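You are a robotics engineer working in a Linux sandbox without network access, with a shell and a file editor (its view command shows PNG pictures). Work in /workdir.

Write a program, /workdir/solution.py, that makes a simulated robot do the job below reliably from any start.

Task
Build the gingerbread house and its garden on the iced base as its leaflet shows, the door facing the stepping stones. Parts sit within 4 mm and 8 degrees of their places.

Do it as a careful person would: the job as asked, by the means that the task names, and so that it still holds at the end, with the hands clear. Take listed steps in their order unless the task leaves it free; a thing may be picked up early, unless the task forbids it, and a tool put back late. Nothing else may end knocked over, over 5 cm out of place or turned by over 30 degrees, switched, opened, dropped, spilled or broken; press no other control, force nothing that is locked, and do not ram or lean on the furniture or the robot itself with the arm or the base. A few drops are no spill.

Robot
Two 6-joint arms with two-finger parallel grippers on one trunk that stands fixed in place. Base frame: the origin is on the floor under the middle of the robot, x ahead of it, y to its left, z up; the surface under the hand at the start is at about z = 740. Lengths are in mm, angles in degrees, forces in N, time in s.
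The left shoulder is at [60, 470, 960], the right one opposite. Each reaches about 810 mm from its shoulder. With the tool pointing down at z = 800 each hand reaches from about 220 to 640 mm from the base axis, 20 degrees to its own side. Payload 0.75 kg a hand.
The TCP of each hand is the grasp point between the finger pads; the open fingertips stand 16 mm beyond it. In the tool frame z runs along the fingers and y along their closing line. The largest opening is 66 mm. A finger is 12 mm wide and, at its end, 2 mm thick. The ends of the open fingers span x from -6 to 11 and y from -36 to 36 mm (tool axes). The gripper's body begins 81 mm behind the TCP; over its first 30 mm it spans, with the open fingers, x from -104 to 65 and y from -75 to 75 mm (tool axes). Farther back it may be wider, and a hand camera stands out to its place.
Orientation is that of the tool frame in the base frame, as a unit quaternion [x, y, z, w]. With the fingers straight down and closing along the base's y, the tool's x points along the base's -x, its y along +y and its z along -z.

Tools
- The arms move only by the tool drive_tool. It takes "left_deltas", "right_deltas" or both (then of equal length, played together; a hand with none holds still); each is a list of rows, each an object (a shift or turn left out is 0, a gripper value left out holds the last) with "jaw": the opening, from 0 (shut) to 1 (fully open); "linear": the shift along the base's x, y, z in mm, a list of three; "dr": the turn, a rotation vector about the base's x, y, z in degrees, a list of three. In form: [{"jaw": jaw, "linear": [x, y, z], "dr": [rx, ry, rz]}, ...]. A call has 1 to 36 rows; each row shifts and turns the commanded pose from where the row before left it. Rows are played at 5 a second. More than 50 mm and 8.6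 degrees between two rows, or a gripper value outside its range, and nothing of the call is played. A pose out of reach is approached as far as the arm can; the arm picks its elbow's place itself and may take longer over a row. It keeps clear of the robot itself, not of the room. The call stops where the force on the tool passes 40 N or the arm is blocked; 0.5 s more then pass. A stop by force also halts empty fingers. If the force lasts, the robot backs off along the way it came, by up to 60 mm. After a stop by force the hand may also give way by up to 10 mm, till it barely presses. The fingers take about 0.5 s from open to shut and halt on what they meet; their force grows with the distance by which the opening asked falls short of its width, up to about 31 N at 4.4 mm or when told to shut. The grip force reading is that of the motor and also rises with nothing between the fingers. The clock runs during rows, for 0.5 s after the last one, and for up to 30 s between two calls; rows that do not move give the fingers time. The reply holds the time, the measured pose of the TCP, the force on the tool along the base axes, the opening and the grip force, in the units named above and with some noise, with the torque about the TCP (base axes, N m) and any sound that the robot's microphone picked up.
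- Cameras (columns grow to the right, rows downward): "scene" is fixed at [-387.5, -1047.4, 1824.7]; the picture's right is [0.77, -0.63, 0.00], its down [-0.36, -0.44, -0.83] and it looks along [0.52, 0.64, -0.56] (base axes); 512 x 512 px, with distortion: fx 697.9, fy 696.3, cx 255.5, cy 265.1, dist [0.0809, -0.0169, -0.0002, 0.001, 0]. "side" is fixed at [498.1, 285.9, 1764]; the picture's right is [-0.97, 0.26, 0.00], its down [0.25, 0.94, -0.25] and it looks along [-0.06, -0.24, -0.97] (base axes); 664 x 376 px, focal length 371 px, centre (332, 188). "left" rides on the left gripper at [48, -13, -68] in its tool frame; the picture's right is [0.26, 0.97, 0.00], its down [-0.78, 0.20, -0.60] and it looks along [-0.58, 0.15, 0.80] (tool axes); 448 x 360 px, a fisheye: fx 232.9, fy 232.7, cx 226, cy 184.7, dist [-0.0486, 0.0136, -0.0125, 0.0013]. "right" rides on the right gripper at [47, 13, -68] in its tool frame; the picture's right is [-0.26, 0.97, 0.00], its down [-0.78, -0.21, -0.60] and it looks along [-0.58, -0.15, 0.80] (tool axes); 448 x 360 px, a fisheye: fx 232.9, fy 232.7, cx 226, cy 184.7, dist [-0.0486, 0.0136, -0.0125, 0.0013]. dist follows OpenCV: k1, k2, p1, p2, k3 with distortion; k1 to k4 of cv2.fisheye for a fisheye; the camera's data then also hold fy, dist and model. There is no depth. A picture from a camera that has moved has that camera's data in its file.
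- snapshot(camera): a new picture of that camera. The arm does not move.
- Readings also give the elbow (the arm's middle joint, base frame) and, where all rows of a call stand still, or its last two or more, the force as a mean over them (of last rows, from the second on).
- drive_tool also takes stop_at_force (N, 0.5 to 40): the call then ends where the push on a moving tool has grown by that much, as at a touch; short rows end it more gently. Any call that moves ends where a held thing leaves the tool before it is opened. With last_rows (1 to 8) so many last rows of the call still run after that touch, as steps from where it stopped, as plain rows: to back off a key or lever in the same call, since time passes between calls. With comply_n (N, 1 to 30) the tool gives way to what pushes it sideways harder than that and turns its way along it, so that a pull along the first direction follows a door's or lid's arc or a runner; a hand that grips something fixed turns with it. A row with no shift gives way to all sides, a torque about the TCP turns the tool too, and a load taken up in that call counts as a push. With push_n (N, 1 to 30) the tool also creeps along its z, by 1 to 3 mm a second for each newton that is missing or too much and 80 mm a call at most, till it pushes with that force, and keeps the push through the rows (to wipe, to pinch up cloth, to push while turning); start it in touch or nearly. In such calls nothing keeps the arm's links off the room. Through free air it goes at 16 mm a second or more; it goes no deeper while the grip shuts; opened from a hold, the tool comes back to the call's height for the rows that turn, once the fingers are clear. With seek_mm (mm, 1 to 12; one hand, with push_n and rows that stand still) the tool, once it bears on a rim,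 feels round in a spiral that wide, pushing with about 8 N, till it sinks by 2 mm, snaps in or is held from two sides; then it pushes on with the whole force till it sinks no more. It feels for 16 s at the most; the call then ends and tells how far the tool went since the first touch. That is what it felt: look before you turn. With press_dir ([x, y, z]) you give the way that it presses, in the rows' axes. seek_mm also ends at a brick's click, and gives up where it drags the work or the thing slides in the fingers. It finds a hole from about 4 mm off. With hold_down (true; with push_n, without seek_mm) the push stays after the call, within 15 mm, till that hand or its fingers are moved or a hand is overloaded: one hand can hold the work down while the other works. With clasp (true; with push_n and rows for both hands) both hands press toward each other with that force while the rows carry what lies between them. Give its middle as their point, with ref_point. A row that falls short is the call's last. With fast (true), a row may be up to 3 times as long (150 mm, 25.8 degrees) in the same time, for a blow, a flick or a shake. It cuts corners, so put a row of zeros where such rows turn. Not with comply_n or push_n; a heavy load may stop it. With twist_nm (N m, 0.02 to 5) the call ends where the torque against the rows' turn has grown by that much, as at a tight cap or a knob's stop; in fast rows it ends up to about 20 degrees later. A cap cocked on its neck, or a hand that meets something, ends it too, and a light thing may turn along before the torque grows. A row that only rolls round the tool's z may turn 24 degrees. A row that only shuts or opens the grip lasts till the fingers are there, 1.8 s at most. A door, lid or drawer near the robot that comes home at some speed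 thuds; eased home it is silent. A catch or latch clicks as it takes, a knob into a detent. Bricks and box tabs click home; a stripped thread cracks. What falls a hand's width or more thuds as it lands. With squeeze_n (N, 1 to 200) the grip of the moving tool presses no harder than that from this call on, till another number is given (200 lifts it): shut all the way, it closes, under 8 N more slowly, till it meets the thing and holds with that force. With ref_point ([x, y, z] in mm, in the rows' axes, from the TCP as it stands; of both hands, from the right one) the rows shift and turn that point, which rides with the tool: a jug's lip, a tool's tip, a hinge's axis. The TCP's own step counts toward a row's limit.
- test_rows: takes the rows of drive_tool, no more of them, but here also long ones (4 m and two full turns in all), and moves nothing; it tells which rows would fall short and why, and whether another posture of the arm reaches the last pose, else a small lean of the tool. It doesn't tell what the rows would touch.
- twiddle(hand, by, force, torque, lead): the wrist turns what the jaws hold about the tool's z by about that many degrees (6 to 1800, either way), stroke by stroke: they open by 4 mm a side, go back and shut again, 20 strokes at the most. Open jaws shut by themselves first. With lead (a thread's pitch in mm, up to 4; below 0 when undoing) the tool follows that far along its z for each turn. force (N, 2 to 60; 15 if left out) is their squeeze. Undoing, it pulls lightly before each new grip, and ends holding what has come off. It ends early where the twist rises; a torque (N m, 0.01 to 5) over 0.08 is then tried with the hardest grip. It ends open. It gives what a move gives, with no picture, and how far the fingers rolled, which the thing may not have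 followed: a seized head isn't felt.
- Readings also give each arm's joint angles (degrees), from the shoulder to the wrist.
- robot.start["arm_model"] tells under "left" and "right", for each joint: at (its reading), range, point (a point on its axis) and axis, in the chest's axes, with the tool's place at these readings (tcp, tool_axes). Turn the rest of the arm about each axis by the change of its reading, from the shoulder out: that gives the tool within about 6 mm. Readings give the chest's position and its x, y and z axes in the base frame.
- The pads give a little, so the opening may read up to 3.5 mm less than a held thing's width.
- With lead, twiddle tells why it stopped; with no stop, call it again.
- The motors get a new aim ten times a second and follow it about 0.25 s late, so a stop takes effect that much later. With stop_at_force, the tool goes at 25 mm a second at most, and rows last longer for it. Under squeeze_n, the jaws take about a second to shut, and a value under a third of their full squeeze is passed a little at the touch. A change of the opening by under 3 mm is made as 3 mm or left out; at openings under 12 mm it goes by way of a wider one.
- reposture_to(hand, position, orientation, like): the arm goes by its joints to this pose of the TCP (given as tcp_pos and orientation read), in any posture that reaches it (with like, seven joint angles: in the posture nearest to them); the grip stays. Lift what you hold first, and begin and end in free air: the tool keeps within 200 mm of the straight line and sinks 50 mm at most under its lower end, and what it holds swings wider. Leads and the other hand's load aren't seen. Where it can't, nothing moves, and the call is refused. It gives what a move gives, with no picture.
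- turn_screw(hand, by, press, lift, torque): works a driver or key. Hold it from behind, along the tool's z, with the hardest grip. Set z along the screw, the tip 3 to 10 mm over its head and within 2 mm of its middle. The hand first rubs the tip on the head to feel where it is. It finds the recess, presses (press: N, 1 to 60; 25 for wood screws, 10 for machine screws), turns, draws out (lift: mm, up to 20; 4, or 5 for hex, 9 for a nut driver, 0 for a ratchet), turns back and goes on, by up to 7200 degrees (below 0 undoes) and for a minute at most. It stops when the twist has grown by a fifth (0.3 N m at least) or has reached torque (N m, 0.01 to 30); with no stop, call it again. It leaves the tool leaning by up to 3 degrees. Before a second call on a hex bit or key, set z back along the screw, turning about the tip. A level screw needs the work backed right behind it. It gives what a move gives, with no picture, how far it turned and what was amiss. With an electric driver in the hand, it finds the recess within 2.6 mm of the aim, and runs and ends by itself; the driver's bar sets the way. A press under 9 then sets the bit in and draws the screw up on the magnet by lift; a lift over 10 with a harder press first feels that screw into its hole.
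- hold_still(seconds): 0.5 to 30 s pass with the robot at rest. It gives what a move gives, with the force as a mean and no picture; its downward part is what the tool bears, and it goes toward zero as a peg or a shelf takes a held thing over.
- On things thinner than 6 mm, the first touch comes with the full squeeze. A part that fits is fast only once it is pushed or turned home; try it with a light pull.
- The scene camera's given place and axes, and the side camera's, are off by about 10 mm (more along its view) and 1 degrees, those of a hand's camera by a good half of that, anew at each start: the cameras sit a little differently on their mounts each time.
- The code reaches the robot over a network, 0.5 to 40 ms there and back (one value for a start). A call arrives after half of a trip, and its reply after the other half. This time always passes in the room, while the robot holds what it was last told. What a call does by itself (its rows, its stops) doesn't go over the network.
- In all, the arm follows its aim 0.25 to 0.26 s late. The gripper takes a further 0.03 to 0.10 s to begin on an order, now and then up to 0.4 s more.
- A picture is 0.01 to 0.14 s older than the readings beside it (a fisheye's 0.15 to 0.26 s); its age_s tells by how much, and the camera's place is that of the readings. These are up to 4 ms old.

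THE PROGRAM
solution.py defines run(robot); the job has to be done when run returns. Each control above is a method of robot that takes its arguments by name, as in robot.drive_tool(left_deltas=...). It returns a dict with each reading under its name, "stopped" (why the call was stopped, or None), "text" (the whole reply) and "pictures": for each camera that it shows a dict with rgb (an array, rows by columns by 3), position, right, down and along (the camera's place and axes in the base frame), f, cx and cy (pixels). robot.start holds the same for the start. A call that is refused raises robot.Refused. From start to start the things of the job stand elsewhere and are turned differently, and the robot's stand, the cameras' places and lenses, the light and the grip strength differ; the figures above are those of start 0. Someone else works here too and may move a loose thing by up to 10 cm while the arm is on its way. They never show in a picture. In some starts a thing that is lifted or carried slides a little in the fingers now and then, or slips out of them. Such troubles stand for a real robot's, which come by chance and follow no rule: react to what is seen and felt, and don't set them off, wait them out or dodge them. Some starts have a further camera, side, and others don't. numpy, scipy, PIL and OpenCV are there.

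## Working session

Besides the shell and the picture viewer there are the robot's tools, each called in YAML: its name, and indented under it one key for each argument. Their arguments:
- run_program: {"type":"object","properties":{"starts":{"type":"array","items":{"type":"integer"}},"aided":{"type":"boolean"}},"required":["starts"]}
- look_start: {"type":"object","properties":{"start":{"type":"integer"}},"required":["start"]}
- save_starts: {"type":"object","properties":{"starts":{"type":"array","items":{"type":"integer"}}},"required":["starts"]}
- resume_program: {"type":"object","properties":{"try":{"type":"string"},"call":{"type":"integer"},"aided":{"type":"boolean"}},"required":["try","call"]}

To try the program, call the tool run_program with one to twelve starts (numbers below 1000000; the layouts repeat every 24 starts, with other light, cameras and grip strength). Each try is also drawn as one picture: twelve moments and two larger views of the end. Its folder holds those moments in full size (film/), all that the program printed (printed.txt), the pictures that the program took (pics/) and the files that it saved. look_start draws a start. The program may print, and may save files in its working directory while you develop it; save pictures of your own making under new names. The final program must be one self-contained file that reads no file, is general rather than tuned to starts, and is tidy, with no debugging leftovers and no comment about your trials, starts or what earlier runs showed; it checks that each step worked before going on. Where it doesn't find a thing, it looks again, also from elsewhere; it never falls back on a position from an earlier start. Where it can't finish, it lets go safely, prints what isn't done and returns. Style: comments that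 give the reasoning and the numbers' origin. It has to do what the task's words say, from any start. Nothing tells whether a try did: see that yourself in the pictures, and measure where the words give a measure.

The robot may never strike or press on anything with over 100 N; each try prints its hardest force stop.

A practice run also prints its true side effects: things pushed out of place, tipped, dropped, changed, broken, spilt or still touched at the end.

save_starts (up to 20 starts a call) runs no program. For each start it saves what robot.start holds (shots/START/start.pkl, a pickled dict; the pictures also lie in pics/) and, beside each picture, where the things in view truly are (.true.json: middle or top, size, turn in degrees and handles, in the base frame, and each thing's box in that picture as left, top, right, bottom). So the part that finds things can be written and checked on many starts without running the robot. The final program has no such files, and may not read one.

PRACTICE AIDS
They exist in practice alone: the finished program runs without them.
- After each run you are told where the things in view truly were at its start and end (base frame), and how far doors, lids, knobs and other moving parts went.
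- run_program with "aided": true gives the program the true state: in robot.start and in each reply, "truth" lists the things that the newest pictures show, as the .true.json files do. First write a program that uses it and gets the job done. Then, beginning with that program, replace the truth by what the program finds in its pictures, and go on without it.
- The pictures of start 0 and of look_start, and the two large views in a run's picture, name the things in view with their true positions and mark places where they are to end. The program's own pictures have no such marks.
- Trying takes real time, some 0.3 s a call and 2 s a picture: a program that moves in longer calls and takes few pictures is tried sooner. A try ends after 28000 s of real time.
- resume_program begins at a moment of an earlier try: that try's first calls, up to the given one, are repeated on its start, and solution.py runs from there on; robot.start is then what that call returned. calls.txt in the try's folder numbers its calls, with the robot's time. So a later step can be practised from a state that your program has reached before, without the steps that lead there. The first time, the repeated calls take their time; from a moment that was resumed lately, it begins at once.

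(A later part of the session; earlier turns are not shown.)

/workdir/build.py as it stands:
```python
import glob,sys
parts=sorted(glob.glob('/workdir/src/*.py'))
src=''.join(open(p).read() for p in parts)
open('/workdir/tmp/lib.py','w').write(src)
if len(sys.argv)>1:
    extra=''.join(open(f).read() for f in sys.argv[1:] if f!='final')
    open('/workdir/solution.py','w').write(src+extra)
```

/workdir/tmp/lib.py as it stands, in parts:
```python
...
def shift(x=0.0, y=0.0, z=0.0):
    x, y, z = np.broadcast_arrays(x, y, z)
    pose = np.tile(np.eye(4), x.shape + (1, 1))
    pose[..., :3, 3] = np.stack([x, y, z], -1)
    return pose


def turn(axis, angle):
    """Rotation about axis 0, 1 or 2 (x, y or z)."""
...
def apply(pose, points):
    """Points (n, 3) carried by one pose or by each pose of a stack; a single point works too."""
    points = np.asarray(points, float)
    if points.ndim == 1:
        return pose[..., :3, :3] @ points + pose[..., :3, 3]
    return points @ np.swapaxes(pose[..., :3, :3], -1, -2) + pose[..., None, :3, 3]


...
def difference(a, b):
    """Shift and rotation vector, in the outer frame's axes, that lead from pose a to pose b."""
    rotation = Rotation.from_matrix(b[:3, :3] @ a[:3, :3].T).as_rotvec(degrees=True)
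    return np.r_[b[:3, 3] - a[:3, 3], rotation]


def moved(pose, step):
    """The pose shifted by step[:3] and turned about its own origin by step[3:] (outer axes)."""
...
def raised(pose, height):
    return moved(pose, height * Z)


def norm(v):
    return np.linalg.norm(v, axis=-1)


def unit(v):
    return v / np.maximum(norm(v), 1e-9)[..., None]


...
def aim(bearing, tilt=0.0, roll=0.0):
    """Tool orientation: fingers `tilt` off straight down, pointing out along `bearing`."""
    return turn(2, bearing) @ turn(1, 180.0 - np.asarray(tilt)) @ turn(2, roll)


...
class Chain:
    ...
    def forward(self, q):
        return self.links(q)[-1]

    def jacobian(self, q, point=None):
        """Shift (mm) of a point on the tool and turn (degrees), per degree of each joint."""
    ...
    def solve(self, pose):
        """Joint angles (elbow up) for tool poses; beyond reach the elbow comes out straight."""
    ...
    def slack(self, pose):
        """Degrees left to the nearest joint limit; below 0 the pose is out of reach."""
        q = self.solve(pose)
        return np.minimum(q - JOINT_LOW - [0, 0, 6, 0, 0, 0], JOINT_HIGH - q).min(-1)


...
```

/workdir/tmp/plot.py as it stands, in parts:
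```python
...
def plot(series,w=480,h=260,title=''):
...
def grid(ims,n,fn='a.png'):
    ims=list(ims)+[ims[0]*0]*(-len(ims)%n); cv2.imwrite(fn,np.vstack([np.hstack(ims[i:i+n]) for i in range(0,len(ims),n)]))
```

View /workdir/start0/pics/000_scene.png

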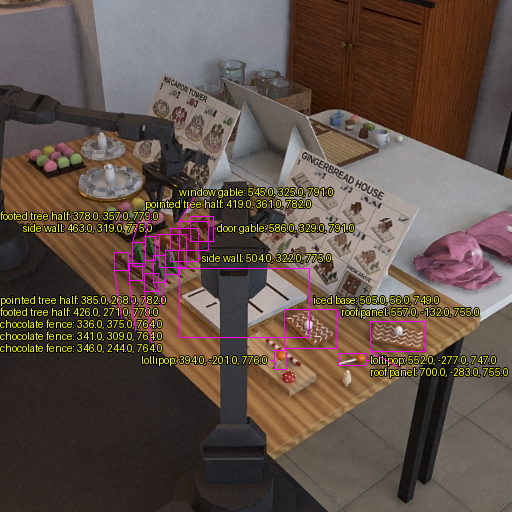

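View /workdir/tmp/all0.png

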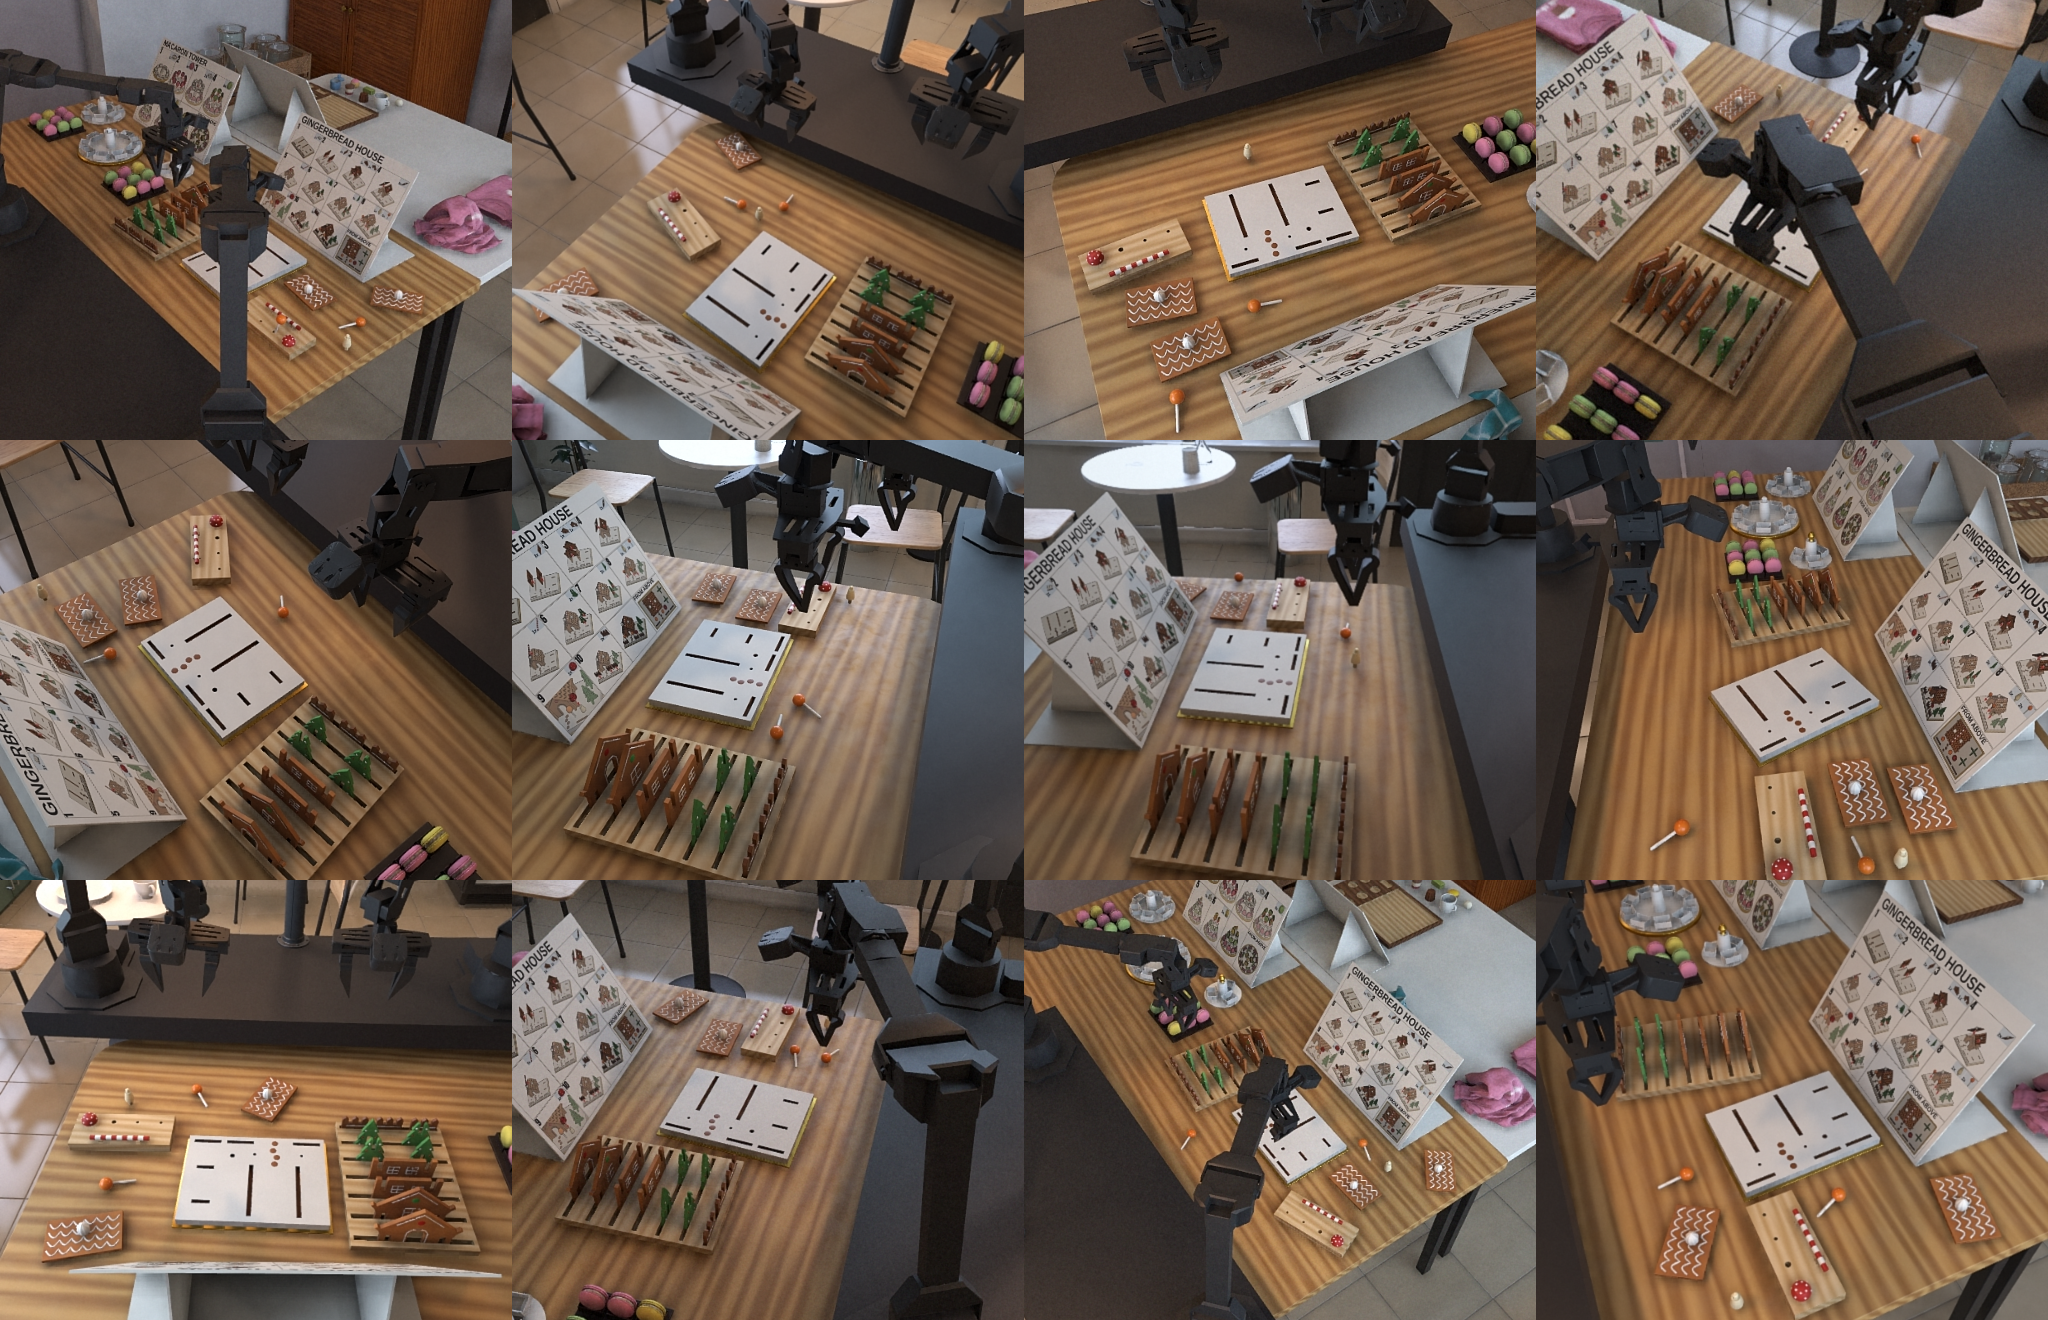

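```bash
cd /workdir; cat tmp/cam.py tmp/lib_extra.py tmp/show.py tmp/ex.py tmp/e8.py tmp/ba.py tmp/plot.py; ls shots/0 shots/0/pics; cat shots/0/pics/*left*.json | head -c 1500
```

```text
import numpy as np, cv2, json, pickle
from scipy.spatial.transform import Rotation as Rot
class Cam:
    def __init__(s,p):
        s.pos=np.array(p['position'],float)
        R=np.array([p['right'],p['down'],p['along']],float).T
        u,_,vt=np.linalg.svd(R); s.R=u@vt
        s.fx=p['f']; s.fy=p.get('fy',p['f']); s.cx=p['cx']; s.cy=p['cy']
        s.model=p.get('model'); s.dist=np.array(p.get('dist',[0]*5),float)
        s.K=np.array([[s.fx,0,s.cx],[0,s.fy,s.cy],[0,0,1.]])
    def proj(s,P):
        P=np.atleast_2d(np.array(P,float)); q=(P-s.pos)@s.R
        if s.model=='fisheye':
            r=np.hypot(q[:,0],q[:,1]); th=np.arctan2(r,q[:,2]); k=s.dist
            d=th*(1+k[0]*th**2+k[1]*th**4+k[2]*th**6+k[3]*th**8)/np.maximum(r,1e-9)
            return np.c_[q[:,0]*d*s.fx+s.cx,q[:,1]*d*s.fy+s.cy]
        return cv2.projectPoints(q,np.zeros(3),np.zeros(3),s.K,s.dist)[0].reshape(-1,2)
    def ray(s,uv):
        uv=np.atleast_2d(np.array(uv,float))
        if s.model=='fisheye':
            x=(uv[:,0]-s.cx)/s.fx; y=(uv[:,1]-s.cy)/s.fy; d=np.hypot(x,y); th=d.copy(); k=s.dist
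            for _ in range(10): th=d/(1+k[0]*th**2+k[1]*th**4+k[2]*th**6+k[3]*th**8)
            q=np.c_[x/np.maximum(d,1e-9)*np.sin(th),y/np.maximum(d,1e-9)*np.sin(th),np.cos(th)]
        else:
            n=cv2.undistortPoints(uv.reshape(-1,1,2),s.K,s.dist).reshape(-1,2); q=np.c_[n,np.ones(len(n))]; q/=np.linalg.norm(q,axis=1)[:,None]
        return q@s.R.T
    def onz(s,uv,z):
        d=s.ray(uv); return s.pos+d*((z-s.pos[2])/d[:,2])[:,None]
def tri(obs):
    A=np.zeros((3,3));b=np.zeros(3)
    for c,uv in obs:
        d=c.ray(uv)[0]; M=np.eye(3)-np.outer(d,d); A+=M; b+=M@c.pos
    return np.linalg.solve(A,b)
from lib import *
import pickle
np.set_printoptions(precision=2,suppress=True,linewidth=200)
def readq(ch,n,r):
    q=np.delete(r[n+'_joint angles'],2); T=shift(*r[n+'_tcp_pos']); T[:3,:3]=Rotation.from_quat(r[n+'_orientation']).as_matrix()
    return q+np.linalg.lstsq(np.vstack([np.eye(6),ch.jacobian(q)]),np.r_[np.zeros(6),difference(ch.forward(q),T)],rcond=None)[0]
from cam import *; from est import *
CAL=pickle.load(open('CAL.pkl','rb'))
def truetool(h,read,s=0): return fk(h,estq(h,read)[0]+CAL[s,h][0])
def truecam(l,s=0):
    c=Cam(l['pic']); p,R=truetool(l['hand'],l['read'],s); _,mp,mR=CAL[s,l['hand']]; c.pos=p+R@mp; c.R=R@mR; return c
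def rect(c,rgb,o,ex,ey,x0,x1,y0,y1,k=5,g=10):
    a,b=np.meshgrid(np.arange(x0,x1,1/k),np.arange(y1,y0,-1/k)); m=c.proj((o+a[...,None]*ex+b[...,None]*ey).reshape(-1,3)).reshape(*a.shape,2).astype(np.float32)
    im=cv2.remap(rgb,m[...,0],m[...,1],cv2.INTER_CUBIC)[...,::-1].copy()
    for x in range(x0,x1):
        if x%g==0:
            cv2.putText(im,str(x),(int((x-x0)*k)-8,12),0,.4,(0,255,255))
            for y in range(y0,y1):
                if y%g==0: cv2.drawMarker(im,(int((x-x0)*k),int((y1-y)*k)),(255,255,0),0,5)
    for y in range(y0,y1):
        if y%g==0: cv2.putText(im,str(y),(0,int((y1-y)*k)+4),0,.4,(0,255,255))
    return im
if __name__=='__main__':
    log=pickle.load(open('../runs/007_start0/log.pkl','rb')); S=[l for l in log if l['tag'].startswith('show')]; ims=[]
    for i,l in enumerate(S[::2]):
        c=truecam(l); p,R=truetool('left',l['read']); w=35 if i<3 else 75
        ims.append(rect(c,l['pic']['rgb'],p-R[:,1]*3.2,-R[:,0],-R[:,2],-w,w,-95,15,6 if i<3 else 6))
    top=np.hstack(ims[:3]); top=np.pad(top,((0,0),(0,1800-top.shape[1]),(0,0))); top[:,1260:]=ims[3][:,360:]
    cv2.imwrite('a.png',np.vstack([top,np.hstack(ims[4:])]))
import pickle
ZERO={'left':np.array([-1.43,-.17,-.09,3.21,1.05,3.23]),'right':np.array([.1,.33,-.33,-1.7,1.86,-.3])}
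BAND=np.array([.15,.75,.3,.2,.2,.2])
LOG=[]; NOTE=open('note.txt','w')
def say(*a): print(*a,file=NOTE,flush=True)
np.set_printoptions(precision=2,suppress=True,linewidth=170)
class Arm2:
    last=None
    def __init__(s,robot,n):
        s.r=robot; s.n=n; Arm2.last=Arm2.last or robot.start; s.zero=ZERO[n]; s.bias=np.zeros(6)
        s.cmd=s.q()
    def q(s): return estq(s.n,Arm2.last)[0]
    def true(s): return fk(s.n,s.q()+s.zero)
    def sync(s,p,R):
        q=ik(s.n,p,R)-s.zero; p,R=fk(s.n,q)
        Arm2.last=s.r.reposture_to(hand=s.n,position=list(p),orientation=list(Rot.from_matrix(R).as_quat()),like=list(np.insert(q,2,0))); s.cmd=q
    def play(s,qs,jaw=None,**kw):
        rows=[]; p,R=fk(s.n,s.cmd)
        for q in qs:
            p1,R1=fk(s.n,q); d=p1-p; w=Rot.from_matrix(R1@R.T).as_rotvec(degrees=True); n=int(max(1,np.ceil(np.linalg.norm(d)/45),np.ceil(np.linalg.norm(w)/8.4)))
            rows+=[{'linear':list(d/n),'dr':list(w/n),**({} if jaw is None else {'jaw':jaw})}]*n; p,R=p1,R1
        for i in range(0,len(rows),36):
            Arm2.last=s.r.drive_tool(**{s.n+'_deltas':rows[i:i+36]},**kw)
            if Arm2.last['stopped']: say('STOP',Arm2.last['stopped'])
        s.cmd=qs[-1]
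    def line(s,p,R=None,step=25,jaw=None,fix=0):
        p0,R0=s.true(); R=R0 if R is None else R; p=np.array(p,float); w=Rot.from_matrix(R@R0.T).as_rotvec()
        n=int(max(1,np.ceil(np.linalg.norm(p-p0)/step),np.ceil(np.linalg.norm(w)/.13))); qs=[]; q=s.q()
        for f in np.arange(1,n+1)/n:
            q1=ik(s.n,p0+(p-p0)*f,Rot.from_rotvec(w*f).as_matrix()@R0)-s.zero; qs.append(q1+BAND*np.tanh((q1-q)/.1)); q=q1
        s.play(qs+qs[-1:],jaw)
        for i in range(fix):
            e=q-s.q(); s.play([q+BAND*np.tanh(e/.15)*.8+e*.3])
    def joint(s,p,R,jaw=None):
        q=ik(s.n,p,R)-s.zero; n=int(np.ceil(abs(q-s.cmd).max()/5))+1
        s.play([s.cmd+(q-s.cmd)*f for f in np.arange(1,n+1)/n],jaw); s.line(p,R)
    def jaw(s,mm,**kw): s.play([s.cmd]*5,mm/66,**kw); say('jaw',Arm2.last[s.n+'_finger_gap'],Arm2.last[s.n+'_grip_force'])
    def snap(s,tag):
        s.play([s.cmd]); r=s.r.snapshot(camera=s.n)
        LOG.append({'tag':tag,'hand':s.n,'pic':r['pictures'][s.n],'read':{k:v for k,v in Arm2.last.items() if k not in('pictures','text')},'truth':r.get('truth')})
    def save(s): pickle.dump(LOG,open('log.pkl','wb'))

import pickle
def readq(ch,n,r):
    q=np.delete(r[n+'_joint angles'],2); T=shift(*r[n+'_tcp_pos']); T[:3,:3]=Rotation.from_quat(r[n+'_orientation']).as_matrix()
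    return q+np.linalg.lstsq(np.vstack([np.eye(6),ch.jacobian(q)]),np.r_[np.zeros(6),difference(ch.forward(q),T)],rcond=None)[0]
def run(robot):
    rng=np.random.default_rng(0); LOG=[]; CH={n:Chain(n) for n in('left','right')}; S={}
    Q0={'left':CH['left'].solve(shift(420,200,930)@aim(-40,20,30)),'right':CH['right'].solve(shift(400,-200,930)@aim(40,0,-60))}
    for n in ('right','left'):
        ch=CH[n]
        for T in (shift(300,-300*ch.sign,1000)@aim(35*ch.sign),):
            robot.reposture_to(hand=n,position=list(T[:3,3]),orientation=list(Rotation.from_matrix(T[:3,:3]).as_quat()),like=list(np.insert(ch.solve(T),2,0)))
    for n in CH:
        T=CH[n].forward(Q0[n]); S[n]=T
        robot.reposture_to(hand=n,position=list(T[:3,3]),orientation=list(Rotation.from_matrix(T[:3,:3]).as_quat()),like=list(np.insert(Q0[n],2,0)))
    def play(dqs,tag):
        kw={}
        for n,ch in CH.items():
            rows=[]
            for dq in dqs:
                T1=ch.forward(Q0[n]+dq); d=difference(S[n],T1); S[n]=T1; rows.append({'linear':list(d[:3]),'dr':list(d[3:])})
            kw[n+'_deltas']=rows
        r=robot.drive_tool(**kw)
        LOG.append((tag,np.array(dqs[-1]),{n:readq(CH[n],n,r)-Q0[n] for n in CH},r['t'],r['stopped']))
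    tg=rng.uniform(-.5,.5,(5,6))
    for rep in range(4):
        for k in range(5):
            a=tg[k]-2.2-(rng.uniform(0,.8,6) if rep>1 else 0); play([a*.3,a*.7,a,a],'away')
            play([tg[k]+(a-tg[k])*f**2 for f in np.linspace(1,0,14)],('rep',rep,k))
    for j,st in ((5,.06),(0,.03),(4,.06),(2,.06)):
        dq=np.zeros(6); play([dq,dq+1,dq,dq-1,dq-.4,dq],'away')
        for i in range(45): dq=dq.copy(); dq[j]+=st; play([dq],('sweep',j))
    pickle.dump(LOG,open('log.pkl','wb'))
from cam import *
from kin import rz,ry,rx
from scipy.ndimage import map_coordinates, gaussian_filter
from scipy.optimize import least_squares
import copy
RECT=np.array([[-78.7,28,8.5,110.5],[7,28,8.5,110.5],[91,56.3,32,7.5],[91,-20.3,32,7.5],[-97.3,-83,51.5,7.5],[29.7,-83,51.5,7.5],[92.7,-83,51.5,7.5],[0,0,260,192]])
CIRC=np.array([[-87,-52,2.7],[1,-53,2.7],[43,-49,4.5],[-36,-31,6],[-40.5,-47,6],[-33.5,-63.5,6],[-37,-82,6.]])
def samples(RECT,CIRC,R0=RECT):
    P=[];N=[];I=[]
    for i,((x,y,w,h),r0) in enumerate(zip(RECT,R0)):
        sg=-1 if i==7 else 1
        for n,t,a,b,b0 in (((1,0),(0,1),w,h,r0[3]),((-1,0),(0,1),w,h,r0[3]),((0,1),(1,0),h,w,r0[2]),((0,-1),(1,0),h,w,r0[2])):
            k=max(2,int(b0/(10 if i==7 else 4)))
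            for u in np.linspace(-1,1,k)*(b/2-2.5):
                P.append(np.array([x,y])+np.array(n)*a/2+np.array(t)*u); N.append(np.array(n)*sg); I.append(i)
    for i,(x,y,r) in enumerate(CIRC):
        for a in np.arange(12)*np.pi/6:
            n=np.array([np.cos(a),np.sin(a)]); P.append(np.array([x,y])+n*r); N.append(n); I.append(8+i)
    z=np.zeros((len(P),1)); return np.c_[P,z],np.c_[N,z],np.array(I)
def moved(c,x):
    c=copy.copy(c); c.pos=c.pos+x[:3]; c.R=Rot.from_rotvec(x[3:6]).as_matrix()@c.R; return c
def edges(c,g,mask,P,N,w):
    uv=c.proj(P); T=np.cross([0,0,1],N); t=c.proj(P+T*.5)-uv; t/=np.linalg.norm(t,axis=1)[:,None]; n=np.c_[t[:,1],-t[:,0]]
    n*=np.sign(((c.proj(P+N*.5)-uv)*n).sum(1))[:,None]
    s=np.arange(-w-1,w+1.01,.25); q=uv[:,None]+s[None,:,None]*n[:,None]
    pr=sum(map_coordinates(g,[q[...,1]+k*t[:,None,1],q[...,0]+k*t[:,None,0]],order=1,mode='nearest') for k in(-1,0,1))/3
    m=map_coordinates(mask,[q[...,1],q[...,0]],order=0,cval=0).min(1)>0
    d=pr[:,6:]-pr[:,:-6]; sd=s[3:-3]; j=np.clip(d.argmax(1),3,len(sd)-4); r=np.arange(len(P))
    a,b,e=d[r,j-3],d[r,j],d[r,j+3]; off=sd[j]+.75*np.clip(.5*(a-e)/np.minimum(a-2*b+e,-1e-6),-1,1)
    return uv+off[:,None]*n,n,m&(b>25)&(b>=a)&(b>=e)
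def fit(c,g,mask,P,N,ws=(12,8,5,3,2)):
    for w in ws:
        e,n,v=edges(c,g,mask,P,N,w)
        if v.sum()<30: return c,99,0
        f=lambda x:((moved(c,x).proj(P[v])-e[v])*n[v]).sum(1)
        r=least_squares(f,np.zeros(6),loss='cauchy',f_scale=w/6,x_scale=[1,1,1,.005,.005,.005]); c=moved(c,r.x)
    return c,np.median(abs(r.fun)),(abs(r.fun)<.6).sum()
def coarse(c,g,mask,P,N):
    a,b=np.meshgrid(np.arange(-180,180,1.),np.arange(-150,150,1.)); m=c.proj(np.stack([a,b,a*0],-1).reshape(-1,3)).reshape(*a.shape,2).astype(np.float32)
    im=cv2.remap(g,m[...,0],m[...,1],1); v=cv2.remap(mask,m[...,0],m[...,1],0)
    im=(np.clip(im/np.percentile(im[v>0],90),0,1)-.55)*v
    best=[]
    for sc in (.92,.96,1,1.04,1.08):
      for yaw in np.arange(-6,7,2):
        T=np.zeros((220,290),np.float32); A=rz(yaw)[:2,:2]*sc
        def poly(x,y,w,h,val): cv2.fillPoly(T,[np.int32((np.array([[x-w/2,y-h/2],[x+w/2,y-h/2],[x+w/2,y+h/2],[x-w/2,y+h/2]])@A.T+[145,110])*8)],val,shift=3)
        T[:]=-.3; poly(*RECT[7],.3)
        for r in RECT[:7]: poly(*r,-3)
        for x,y,r in CIRC: cv2.circle(T,tuple(np.int32(A@[x,y]+[145,110])),int(r),-3,-1)
        res=cv2.matchTemplate(im.astype(np.float32),T,cv2.TM_CCORR); _,mx,_,l=cv2.minMaxLoc(res); best.append((mx/sc,sc,yaw,l[0]+145-180,l[1]+110-150))
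    _,sc,yaw,x,y=max(best); c=copy.copy(c); Rz=rz(-yaw); c.pos=Rz@(c.pos-[x,y,0])/sc; c.R=Rz@c.R; return c
if __name__=='__main__':
    P,N,I=samples(RECT,CIRC); V=[]
    for s in (0,9,10):
        log=pickle.load(open(f'../runs/005_start{s}/log.pkl','rb'))
        B=[t for t in json.load(open(f'../shots/{s}/pics/000_side.true.json'))['things'] if t['name']=='iced base'][0]; Rb=rz(B['yaw']); pb=np.array(B['centre'])+[0,0,9]
        for hand in ('left','right'):
            L=[l for l in log if l['hand']==hand]
            mx=np.percentile([cv2.GaussianBlur(l['pic']['rgb'],(0,0),1).max(2) for l in L],85,axis=0)
            mask=cv2.erode((mx>110).astype(np.uint8),np.ones((7,7),np.uint8)).astype(np.float32)
            for l in L:
                c=Cam(l['pic']); c.pos=Rb.T@(c.pos-pb); c.R=Rb.T@c.R; g=l['pic']['rgb'].min(2).astype(np.float32)
                c1,res,cnt=fit(coarse(c,g,mask,P,N),g,mask,P,N)
                V.append(dict(s=s,hand=hand,c0=c,c=c1,g=g,mask=mask,res=res,cnt=cnt,read=l['read'],cmd=l['cmd'],Rb=Rb,pb=pb))
            print(s,hand,[(round(float(v['res']),2),int(v['cnt'])) for v in V[-24:]])
    pickle.dump(V,open('V.pkl','wb'))
import numpy as np, cv2
def plot(series,w=480,h=260,title=''):
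    im=np.full((h,w,3),255,np.uint8); xs=np.concatenate([s[0] for s in series]); ys=np.concatenate([s[1] for s in series])
    x0,x1,y0,y1=xs.min(),xs.max()+1e-9,ys.min(),ys.max()+1e-9
    f=lambda x,y:np.int32(np.c_[40+(x-x0)/(x1-x0)*(w-50),h-20-(y-y0)/(y1-y0)*(h-40)])
    if y0<0<y1: cv2.polylines(im,[f(np.array([x0,x1]),np.zeros(2))],False,(200,200,200))
    for s,c in zip(series,[(200,0,0),(0,0,220),(0,150,0),(0,140,200),(150,0,150),(0,0,0)]*3):
        p=f(np.array(s[0]),np.array(s[1])); cv2.polylines(im,[p],False,c,1,cv2.LINE_AA)
        if len(p)<200:
            for q in p: cv2.circle(im,tuple(q),2,c,-1)
    T=lambda t,p:cv2.putText(im,t,p,0,.4,(0,0,0),1,cv2.LINE_AA)
    T('%.2f'%y1,(0,22));T('%.2f'%y0,(0,h-20));T('%.2f'%x0,(35,h-5));T('%.2f'%x1,(w-45,h-5));T(title,(80,12)); return im
def grid(ims,n,fn='a.png'):
    ims=list(ims)+[ims[0]*0]*(-len(ims)%n); cv2.imwrite(fn,np.vstack([np.hstack(ims[i:i+n]) for i in range(0,len(ims),n)]))
shots/0:
pics
start.pkl

shots/0/pics:
000_left.json
000_left.png
000_left.true.json
000_right.json
000_right.png
000_right.true.json
000_scene.json
000_scene.png
000_scene.true.json
000_side.json
000_side.png
000_side.true.json
{"position": [328.3, 168.8, 1057.6], "right": [-0.2533, 0.9673, 0.0129], "down": [0.7837, 0.1973, 0.589], "along": [0.5672, 0.1593, -0.8081], "f": 232.9, "cx": 226.0, "cy": 184.7, "fy": 232.7, "dist": [-0.0486, 0.0136, -0.0125, 0.0013], "model": "fisheye", "age_s": 0.204}{"time_s": 0.0, "things": [{"name": "iced base", "centre": [505.0, 56.0, 749.0], "size": [268.0, 200.0, 18.0], "yaw": 179.0, "tilt": 0, "foot_top_z": [740.0, 758.0], "box": [70, 33, 210, 221]}, {"name": "side wall", "centre": [463.0, 319.0, 775.0], "size": [108.0, 7.0, 60.0], "yaw": -86.0, "tilt": 0, "foot_top_z": [745.0, 805.0], "box": [254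, 159, 294, 189]}, {"name": "footed tree half", "centre": [378.0, 357.0, 779.0], "size": [52.0, 6.0, 67.0], "yaw": -86.0, "tilt": 0, "foot_top_z": [745.0, 812.0], "box": [316, 126, 350, 152]}, {"name": "pointed tree half", "centre": [385.0, 268.0, 782.0], "size": [52.0, 6.0, 74.0], "yaw": -86.0, "tilt": 0, "foot_top_z": [745.0, 819.0], "box": [260, 107, 295, 132]}, {"name": "side wall", "centre": [504.0, 322.0, 775.0], "size": [108.0, 7.0, 60.0], "yaw": -86.0, "tilt": 0, "foot_top_z": [745.0, 805.0], "box": [246, 181, 295, 214]}, {"name": "footed tree half", "centre": [426.0, 271.0, 779.0], "size": [52.0, 6.0, 67.0], "yaw": -86.0, "tilt": 0, "foot_top_z": [745.0, 812.0], "box": [253, 134, 287, 161]}, {"name": "pointed tree half", "centre": [419.0, 361.0, 782.0], "size": [52.0, 6.0, 74.0], "yaw": -86.0, "tilt": 0, "foot_top_z": [745.0, 819.0], "box": [304, 149, 336, 177]}, 
```

```bash
cd /workdir; cat > tmp/e9.py <<'EOF'

import pickle
np.set_printoptions(precision=2,suppress=True,linewidth=170)
NOTE=open('note.txt','w')
def say(*a): print(*a,file=NOTE,flush=True)
ZERO={'left':np.array([-1.43,-.17,-.09,3.21,1.05,3.23]),'right':np.array([.1,.33,-.33,-1.7,1.86,-.3])}
class A(Chain):
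    def __init__(s,robot,n):
        super().__init__(n); s.r=robot; s.n=n; s.zero=ZERO[n]; s.read(robot.start)
    def read(s,r):
        n=s.n; s.last=r
        q=np.delete(r[n+'_joint angles'],2); T=shift(*r[n+'_tcp_pos']); T[:3,:3]=Rotation.from_quat(r[n+'_orientation']).as_matrix()
        s.q=q+np.linalg.lstsq(np.vstack([np.eye(6),s.jacobian(q)]),np.r_[np.zeros(6),difference(s.forward(q),T)],rcond=None)[0]
        s.pose=s.forward(s.q+s.zero)
        if r.get('stopped'): say('STOP',n,r['stopped'])
    def told(s,T): return s.forward(s.solve(T)-s.zero)
    def sync(s,T):
        T=s.told(T); s.order=T
        s.read(s.r.reposture_to(hand=s.n,position=list(T[:3,3]),orientation=list(Rotation.from_matrix(T[:3,:3]).as_quat()),like=list(np.insert(s.solve(T),2,0))))
    def rows(s,orders,jaw=None):
        rows=[]; last=s.order
        for T in orders:
            d=difference(last,T); last=T; k=int(max(1,np.ceil(norm(d[:3])/45),np.ceil(norm(d[3:])/8.4)))
            rows+=[{'linear':list(d[:3]/k),'dr':list(np.round(d[3:]/k,9)),**({} if jaw is None else {'jaw':jaw/66})}]*k
        return rows
    def play(s,orders,jaw=None,**kw):
        rows=s.rows(orders,jaw); s.order=orders[-1]
        for i in range(0,len(rows),36): s.read(s.r.drive_tool(**{s.n+'_deltas':rows[i:i+36]},**kw))
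    def joint(s,T,jaw=None):
        a,b=s.solve(s.order),s.solve(T)-s.zero; k=int(abs(a-b).max()/5)+2
        s.play(list(s.forward(np.linspace(a,b,k)[1:])),jaw)
    def slide(s,ds,jaw=None,**kw):
        s.play([moved(s.order,d) for d in np.cumsum(np.array(ds,float),0)],jaw,**kw)
    def go(s,T,jaw=None,n=2):
        s.joint(T,jaw)
        for i in range(n):
            s.slide([[0,0,15],[0,0,5]]); e=difference(s.pose,T); 
EOF
cat > tmp/e9b.py <<'EOF'
def run(robot):
    arms={n:A(robot,n) for n in('left','right')}; rng=np.random.default_rng(1)
    park=lambda a:shift(300,-300*a.sign,1000)@aim(35*a.sign)
    for a in arms.values(): a.sync(park(a))
    LOG=[]
    for a in arms.values():
        for k in range(8):
            while True:
                T=shift(rng.uniform(260,450),rng.uniform(-120,200)*-a.sign,900)@turn(2,rng.uniform(0,360))@turn(1,180+rng.uniform(-35,35))
                if a.slack(T)>5 and a.slack(raised(T,30))>3: break
            a.joint(raised(T,25))
            tang=unit(np.cross(Z,T[:3,3]-a.shoulder)); goal=a.told(T)
            for it in range(6):
                up=moved(goal,22*Z+5*tang)
                a.play([up,up]+[moved(goal,h*Z+t*tang) for h,t in((19,3),(16,1.5),(13,.5),(10,0),(7.5,0),(5,0),(3,0),(1.5,0),(.5,0),(0,0))])
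                e=difference(a.pose,T); tip=apply(T,[0,0,50])-apply(a.pose,[0,0,50])
                a.slide([[0,0,-1.5]]*2); e3=apply(T,[0,0,50])-apply(a.pose,[0,0,50])
                a.slide([[0,0,-2]]*4); e11=apply(T,[0,0,50])-apply(a.pose,[0,0,50])
                LOG.append((a.n,k,it,tip,e[3:],e3-tip,e11-tip))
                goal=moved(goal,e if it==0 else tip)
        a.joint(park(a))
    pickle.dump(LOG,open('log.pkl','wb'))
EOF
python3 build.py tmp/e9.py tmp/e9b.py
```

```text
(no output)
```

run_program:
  starts: [0]

```text
start 0: the program ran to its end; ended at 598 s after 311 calls; force stops 0; side effects: none; picture: runs/014_start0/film.png
truly, at the start (base frame, mm): iced base middle [505.0, 56.0, 749.0], turned 179.0 degrees; side wall middle [463.0, 319.0, 775.0], turned -86.0 degrees; footed tree half middle [378.0, 357.0, 779.0], turned -86.0 degrees; pointed tree half middle [385.0, 268.0, 782.0], turned -86.0 degrees; side wall middle [504.0, 322.0, 775.0], turned -86.0 degrees; footed tree half middle [426.0, 271.0, 779.0], turned -86.0 degrees; pointed tree half middle [419.0, 361.0, 782.0], turned -86.0 degrees; door gable middle [586.0, 329.0, 791.0], turned -86.0 degrees; window gable middle [545.0, 325.0, 791.0], turned -86.0 degrees; chocolate fence middle [336.0, 375.0, 764.0], turned -86.0 degrees; chocolate fence middle [341.0, 309.0, 764.0], turned -86.0 degrees; chocolate fence middle [346.0, 244.0, 764.0], turned -86.0 degrees; lollipop middle [394.0, -201.0, 776.0], turned -178.0 degrees; roof panel middle [557.0, -132.0, 755.0], turned -6.0 degrees; lollipop middle [552.0, -277.0, 747.0], turned 61.0 degrees; roof panel middle [700.0, -283.0, 755.0], turned -146.0 degrees
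truly, at the end (base frame, mm): iced base middle [505.0, 56.0, 749.0], turned 179.0 degrees; side wall middle [463.0, 319.0, 775.0], turned -86.0 degrees; footed tree half middle [378.0, 357.0, 779.0], turned -86.0 degrees; pointed tree half middle [385.0, 268.0, 782.0], turned -86.0 degrees; side wall middle [504.0, 322.0, 775.0], turned -86.0 degrees; footed tree half middle [426.0, 271.0, 779.0], turned -86.0 degrees; pointed tree half middle [419.0, 361.0, 782.0], turned -86.0 degrees; door gable middle [586.0, 329.0, 791.0], turned -86.0 degrees; window gable middle [545.0, 325.0, 791.0], turned -86.0 degrees; chocolate fence middle [336.0, 375.0, 764.0], turned -86.0 degrees; chocolate fence middle [341.0, 309.0, 764.0], turned -86.0 degrees; chocolate fence middle [346.0, 244.0, 764.0], turned -86.0 degrees; lollipop middle [394.0, -201.0, 776.0], turned -178.0 degrees; roof panel middle [557.0, -132.0, 755.0], turned -6.0 degrees; lollipop middle [552.0, -277.0, 747.0], turned 61.0 degrees; roof panel middle [700.0, -283.0, 755.0], turned -146.0 degrees
```

```bash
cd /workdir; cat runs/014_start0/note.txt; python3 - <<'EOF'
import pickle,numpy as np
np.set_printoptions(precision=2,suppress=True,linewidth=200)
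L=pickle.load(open('runs/014_start0/log.pkl','rb'))
for i in range(0,len(L),6):
    l=L[i:i+6]; print(l[0][0][0],l[0][1],'lat',np.array([np.hypot(*x[3][:2]) for x in l]),'z',np.array([x[3][2] for x in l])[[0,1,5]],'ang',np.array([np.linalg.norm(x[4]) for x in l])[[0,1,2,5]],'d3',l[5][5],'d11',l[5][6])
EOF
```

```text
l 0 lat [2.63 1.26 0.61 0.05 0.4  0.48] z [ 2.54 -1.    0.1 ] ang [0.67 0.25 0.35 0.32] d3 [ 0.16 -0.09  2.41] d11 [-0.08 -0.14  9.98]
l 1 lat [3.   1.85 1.65 1.19 1.09 1.81] z [4.94 2.44 2.46] ang [0.88 0.21 0.34 0.64] d3 [-0.27  1.17  0.79] d11 [-1.04  2.24  3.87]
l 2 lat [2.95 0.18 1.09 0.98 1.57 0.88] z [ 2.73 -0.71  0.98] ang [0.58 0.46 0.33 0.23] d3 [-0.3   0.55  1.42] d11 [ 0.32 -0.49  9.92]
l 3 lat [3.93 1.08 1.66 1.59 2.21 1.97] z [4.98 4.84 5.03] ang [0.86 0.7  0.49 0.75] d3 [0.09 0.01 3.31] d11 [0.58 1.21 6.99]
l 4 lat [4.44 0.54 1.04 0.87 1.89 1.11] z [ 9.06  3.31 -1.12] ang [1.28 0.18 0.26 0.08] d3 [-0.18  0.27  1.95] d11 [-0.02 -0.15  7.24]
l 5 lat [4.54 0.6  0.84 0.18 0.82 0.9 ] z [ 7.76  2.77 -2.32] ang [1.09 0.63 0.63 0.54] d3 [0.03 0.85 2.62] d11 [ 1.36  0.18 11.9 ]
l 6 lat [3.72 1.54 0.53 1.96 2.16 0.15] z [ 2.41 -0.89 -1.62] ang [0.52 0.31 0.28 0.28] d3 [-0.2   0.33  2.89] d11 [-1.24  1.38 11.2 ]
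l 7 lat [2.98 0.88 0.66 0.89 0.65 0.43] z [ 3.13  1.01 -1.05] ang [0.93 0.34 0.31 0.46] d3 [ 0.37 -0.27  2.88] d11 [ 0.63 -0.03 11.68]
r 0 lat [2.82 2.04 2.16 1.38 1.31 0.69] z [ 3.11 -0.6   0.02] ang [0.75 0.09 0.15 0.14] d3 [0.03 0.08 3.2 ] d11 [-0.17  0.63 11.07]
r 1 lat [3.34 0.93 0.97 1.22 0.89 2.06] z [ 5.49  3.   -3.69] ang [0.91 0.41 0.71 0.42] d3 [0.81 0.75 4.6 ] d11 [1.12 1.25 8.88]
r 2 lat [3.13 1.88 1.54 1.39 0.56 0.95] z [ 2.29  0.79 -0.73] ang [0.68 0.23 0.32 0.35] d3 [-0.23 -0.6   2.33] d11 [-0.17 -0.97 10.03]
r 3 lat [3.82 1.26 1.14 0.33 0.5  0.85] z [ 1.76  1.81 -0.59] ang [0.71 0.09 0.1  0.09] d3 [1.04 0.88 3.39] d11 [ 0.34  0.81 10.73]
r 4 lat [4.34 1.61 1.06 0.48 1.45 1.73] z [3.26 0.2  2.59] ang [0.54 0.32 0.58 0.56] d3 [-0.11 -0.43  1.92] d11 [-0.06 -0.56  7.35]
r 5 lat [4.77 1.13 1.68 1.26 1.36 0.86] z [3.45 1.2  0.97] ang [0.6  0.26 0.25 0.59] d3 [0.34 0.47 2.7 ] d11 [-1.34 -0.94  6.68]
r 6 lat [5.8  0.78 1.21 0.69 1.56 1.65] z [2.21 0.4  0.3 ] ang [0.63 0.19 0.24 0.24] d3 [0.67 0.23 2.46] d11 [ 0.7   0.35 10.2 ]
r 7 lat [7.02 0.37 0.89 1.2  0.42 1.19] z [ 2.58  0.76 -0.09] ang [0.75 0.37 0.15 0.23] d3 [-0.4  -0.67  1.57] d11 [-0.01 -0.09  9.27]
```

```bash
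cd /workdir/tmp; python3 - <<'EOF'
import pickle,numpy as np
from plot import *
np.set_printoptions(precision=2,suppress=True,linewidth=200)
L=pickle.load(open('../runs/014_start0/log.pkl','rb'))
for i in (6,18,54):
    for x in L[i:i+6]: print(x[0],x[1],x[3],x[4],x[5],x[6])
L=pickle.load(open('../runs/013_start2/log.pkl','rb')); ims=[]
for j in (5,0,4,2):
    S=[l for l in L if l[0]==('sweep',j)]
    for n in ('left','right'):
        x=np.array([l[1][j] for l in S]); Q=np.array([l[2][n] for l in S]); Q-=Q[0]; 
        ims.append(plot([(x,Q[:,k]) for k in range(6)],title=f'{n} j{j}',w=600,h=260))
grid(ims,2)
EOF
```

```text
left 1 [ 0.55 -2.95  4.94] [-0.68 -0.52 -0.21] [-0.52  0.7   2.18] [-0.86  1.17 10.19]
left 1 [-1.05 -1.53  2.44] [-0.18 -0.01  0.11] [0.79 0.86 0.9 ] [0.27 1.53 7.29]
left 1 [-0.24  1.63  0.84] [-0.23 -0.02  0.25] [0.11 0.36 1.  ] [0.17 0.31 7.08]
left 1 [ 0.83 -0.84  0.65] [-0.31 -0.05  0.23] [-0.25  1.34  0.37] [-1.13  1.68  6.58]
left 1 [-0.99  0.47 -0.56] [-0.28 -0.01  0.29] [ 0.44 -0.02  1.49] [-0.36  1.4   6.58]
left 1 [ 0.77 -1.63  2.46] [-0.56 -0.19  0.25] [-0.27  1.17  0.79] [-1.04  2.24  3.87]
left 3 [-1.01 -3.8   4.98] [-0.72 -0.4  -0.25] [-0.37  0.89  1.36] [-0.16  0.56  9.53]
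left 3 [-0.2  -1.06  4.84] [-0.66 -0.04  0.23] [-0.14  1.05  1.87] [0.09 0.14 9.07]
left 3 [-0.07  1.66 -1.66] [-0.3   0.14  0.37] [0.07 0.23 1.92] [0.04 0.09 8.94]
left 3 [ 0.51 -1.51  1.87] [-0.58  0.06  0.33] [-0.36  0.9   0.46] [-1.06  2.47  4.39]
left 3 [-1.98  0.99 -3.88] [0.01 0.21 0.28] [ 0.31 -0.7   3.19] [0.15 0.53 8.41]
left 3 [ 0.78 -1.81  5.03] [-0.73  0.01  0.2 ] [0.09 0.01 3.31] [0.58 1.21 6.99]
right 1 [3.2  0.96 5.49] [ 0.55 -0.67 -0.29] [0.64 0.72 3.08] [-0.1 -0.4  9.9]
right 1 [0.3  0.88 3.  ] [ 0.4   0.01 -0.07] [-0.4   0.4   2.01] [-1.47 -0.73  7.67]
right 1 [0.97 0.06 3.72] [ 0.68 -0.2   0.03] [-0.2  -0.35  0.39] [ 0.19 -0.04  7.17]
right 1 [-1.08 -0.57 -5.33] [ 0.45  0.1  -0.09] [ 0.02 -0.69  1.82] [ 0.37 -0.57  9.93]
right 1 [0.54 0.7  4.61] [ 0.63 -0.14  0.01] [-0.38 -0.54  0.4 ] [-0.18 -0.86  5.47]
right 1 [-1.49 -1.43 -3.69] [0.41 0.01 0.08] [0.81 0.75 4.6 ] [1.12 1.25 8.88]
```

View /workdir/tmp/a.png

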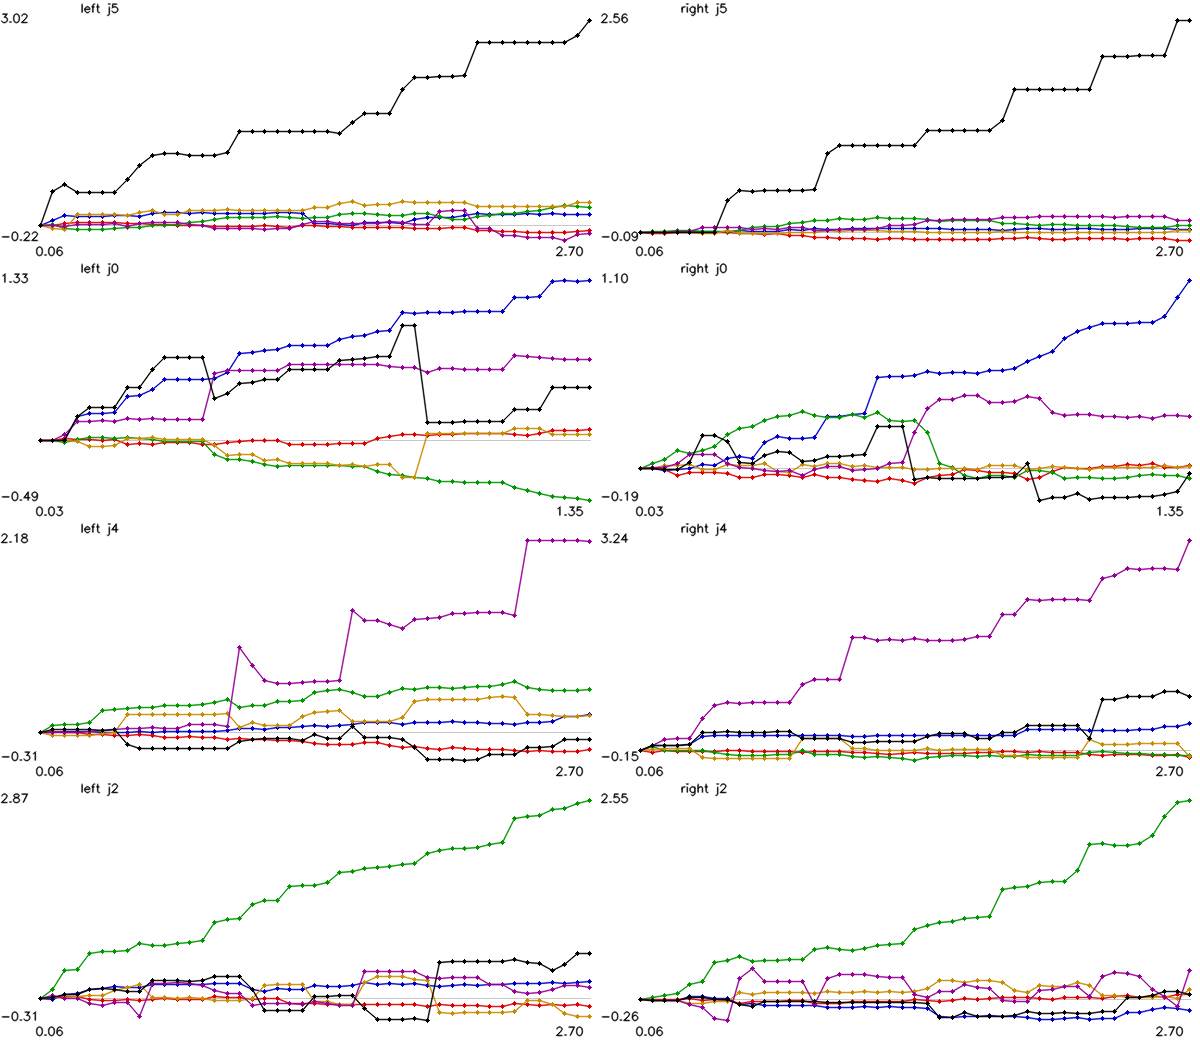

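```bash
cd /workdir; cat > tmp/e10.py <<'EOF'
def run(robot):
    arms={n:A(robot,n) for n in('left','right')}
    park=lambda a:shift(300,-300*a.sign,1000)@aim(35*a.sign)
    for a in arms.values(): a.sync(park(a))
    arms['left'].sync(shift(520,150,900)@aim(-35,10,30)); arms['right'].sync(shift(430,-200,900)@aim(35,0,-60))
    LOG=[]
    def both(ds,tag):
        kw={}
        for n,a in arms.items():
            o=[moved(a.order,d) for d in np.cumsum(np.array(ds,float),0)]; kw[n+'_deltas']=a.rows(o); a.order=o[-1]
        r=robot.drive_tool(**kw)
        for n,a in arms.items(): a.read(r)
        LOG.append((tag,r['t'],{n:dict(q=a.q,qc=a.solve(a.order),e=difference(a.order,a.forward(a.q)),f=r[n+'_contact_force'],mf=r.get(n+'_mean force'),tq=r[n+'_wrist_torque'],z=a.order[2,3]) for n,a in arms.items()}))
    for sp in (5,2,.7):
        for i in range(8):
            both([[0,0,10],[0,0,10],[0,0,0]],'up'); k=int(round(20/sp)); both([[0,0,-20/k]]*k,('rep',sp))
    both([[0,0,10],[0,0,10],[0,0,0]],'up')
    for i in range(70): both([[0,0,-.5],[0,0,0],[0,0,0],[0,0,0]],'down')
    for i in range(50): both([[0,0,.5],[0,0,0],[0,0,0],[0,0,0]],'upw')
    for i in range(40): both([[.5,0,0],[0,0,0],[0,0,0],[0,0,0]],'x')
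    for i in range(40): both([[0,0,0]]*3,'rest')
    pickle.dump(LOG,open('log.pkl','wb'))
EOF
python3 build.py tmp/e9.py tmp/e10.py
```

```text
(no output)
```

run_program:
  starts: [0]

```text
start 0: the program ran to its end; ended at 376 s after 253 calls; force stops 0; side effects: none; picture: runs/015_start0/film.png
truly, at the start (base frame, mm): iced base middle [505.0, 56.0, 749.0], turned 179.0 degrees; side wall middle [463.0, 319.0, 775.0], turned -86.0 degrees; footed tree half middle [378.0, 357.0, 779.0], turned -86.0 degrees; pointed tree half middle [385.0, 268.0, 782.0], turned -86.0 degrees; side wall middle [504.0, 322.0, 775.0], turned -86.0 degrees; footed tree half middle [426.0, 271.0, 779.0], turned -86.0 degrees; pointed tree half middle [419.0, 361.0, 782.0], turned -86.0 degrees; door gable middle [586.0, 329.0, 791.0], turned -86.0 degrees; window gable middle [545.0, 325.0, 791.0], turned -86.0 degrees; chocolate fence middle [336.0, 375.0, 764.0], turned -86.0 degrees; chocolate fence middle [341.0, 309.0, 764.0], turned -86.0 degrees; chocolate fence middle [346.0, 244.0, 764.0], turned -86.0 degrees; lollipop middle [394.0, -201.0, 776.0], turned -178.0 degrees; roof panel middle [557.0, -132.0, 755.0], turned -6.0 degrees; lollipop middle [552.0, -277.0, 747.0], turned 61.0 degrees; roof panel middle [700.0, -283.0, 755.0], turned -146.0 degrees
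truly, at the end (base frame, mm): iced base middle [505.0, 56.0, 749.0], turned 179.0 degrees; side wall middle [463.0, 319.0, 775.0], turned -86.0 degrees; footed tree half middle [378.0, 357.0, 779.0], turned -86.0 degrees; pointed tree half middle [385.0, 268.0, 782.0], turned -86.0 degrees; side wall middle [504.0, 322.0, 775.0], turned -86.0 degrees; footed tree half middle [426.0, 271.0, 779.0], turned -86.0 degrees; pointed tree half middle [419.0, 361.0, 782.0], turned -86.0 degrees; door gable middle [586.0, 329.0, 791.0], turned -86.0 degrees; window gable middle [545.0, 325.0, 791.0], turned -86.0 degrees; chocolate fence middle [336.0, 375.0, 764.0], turned -86.0 degrees; chocolate fence middle [341.0, 309.0, 764.0], turned -86.0 degrees; chocolate fence middle [346.0, 244.0, 764.0], turned -86.0 degrees; lollipop middle [394.0, -201.0, 776.0], turned -178.0 degrees; roof panel middle [557.0, -132.0, 755.0], turned -6.0 degrees; lollipop middle [552.0, -277.0, 747.0], turned 61.0 degrees; roof panel middle [700.0, -283.0, 755.0], turned -146.0 degrees
```

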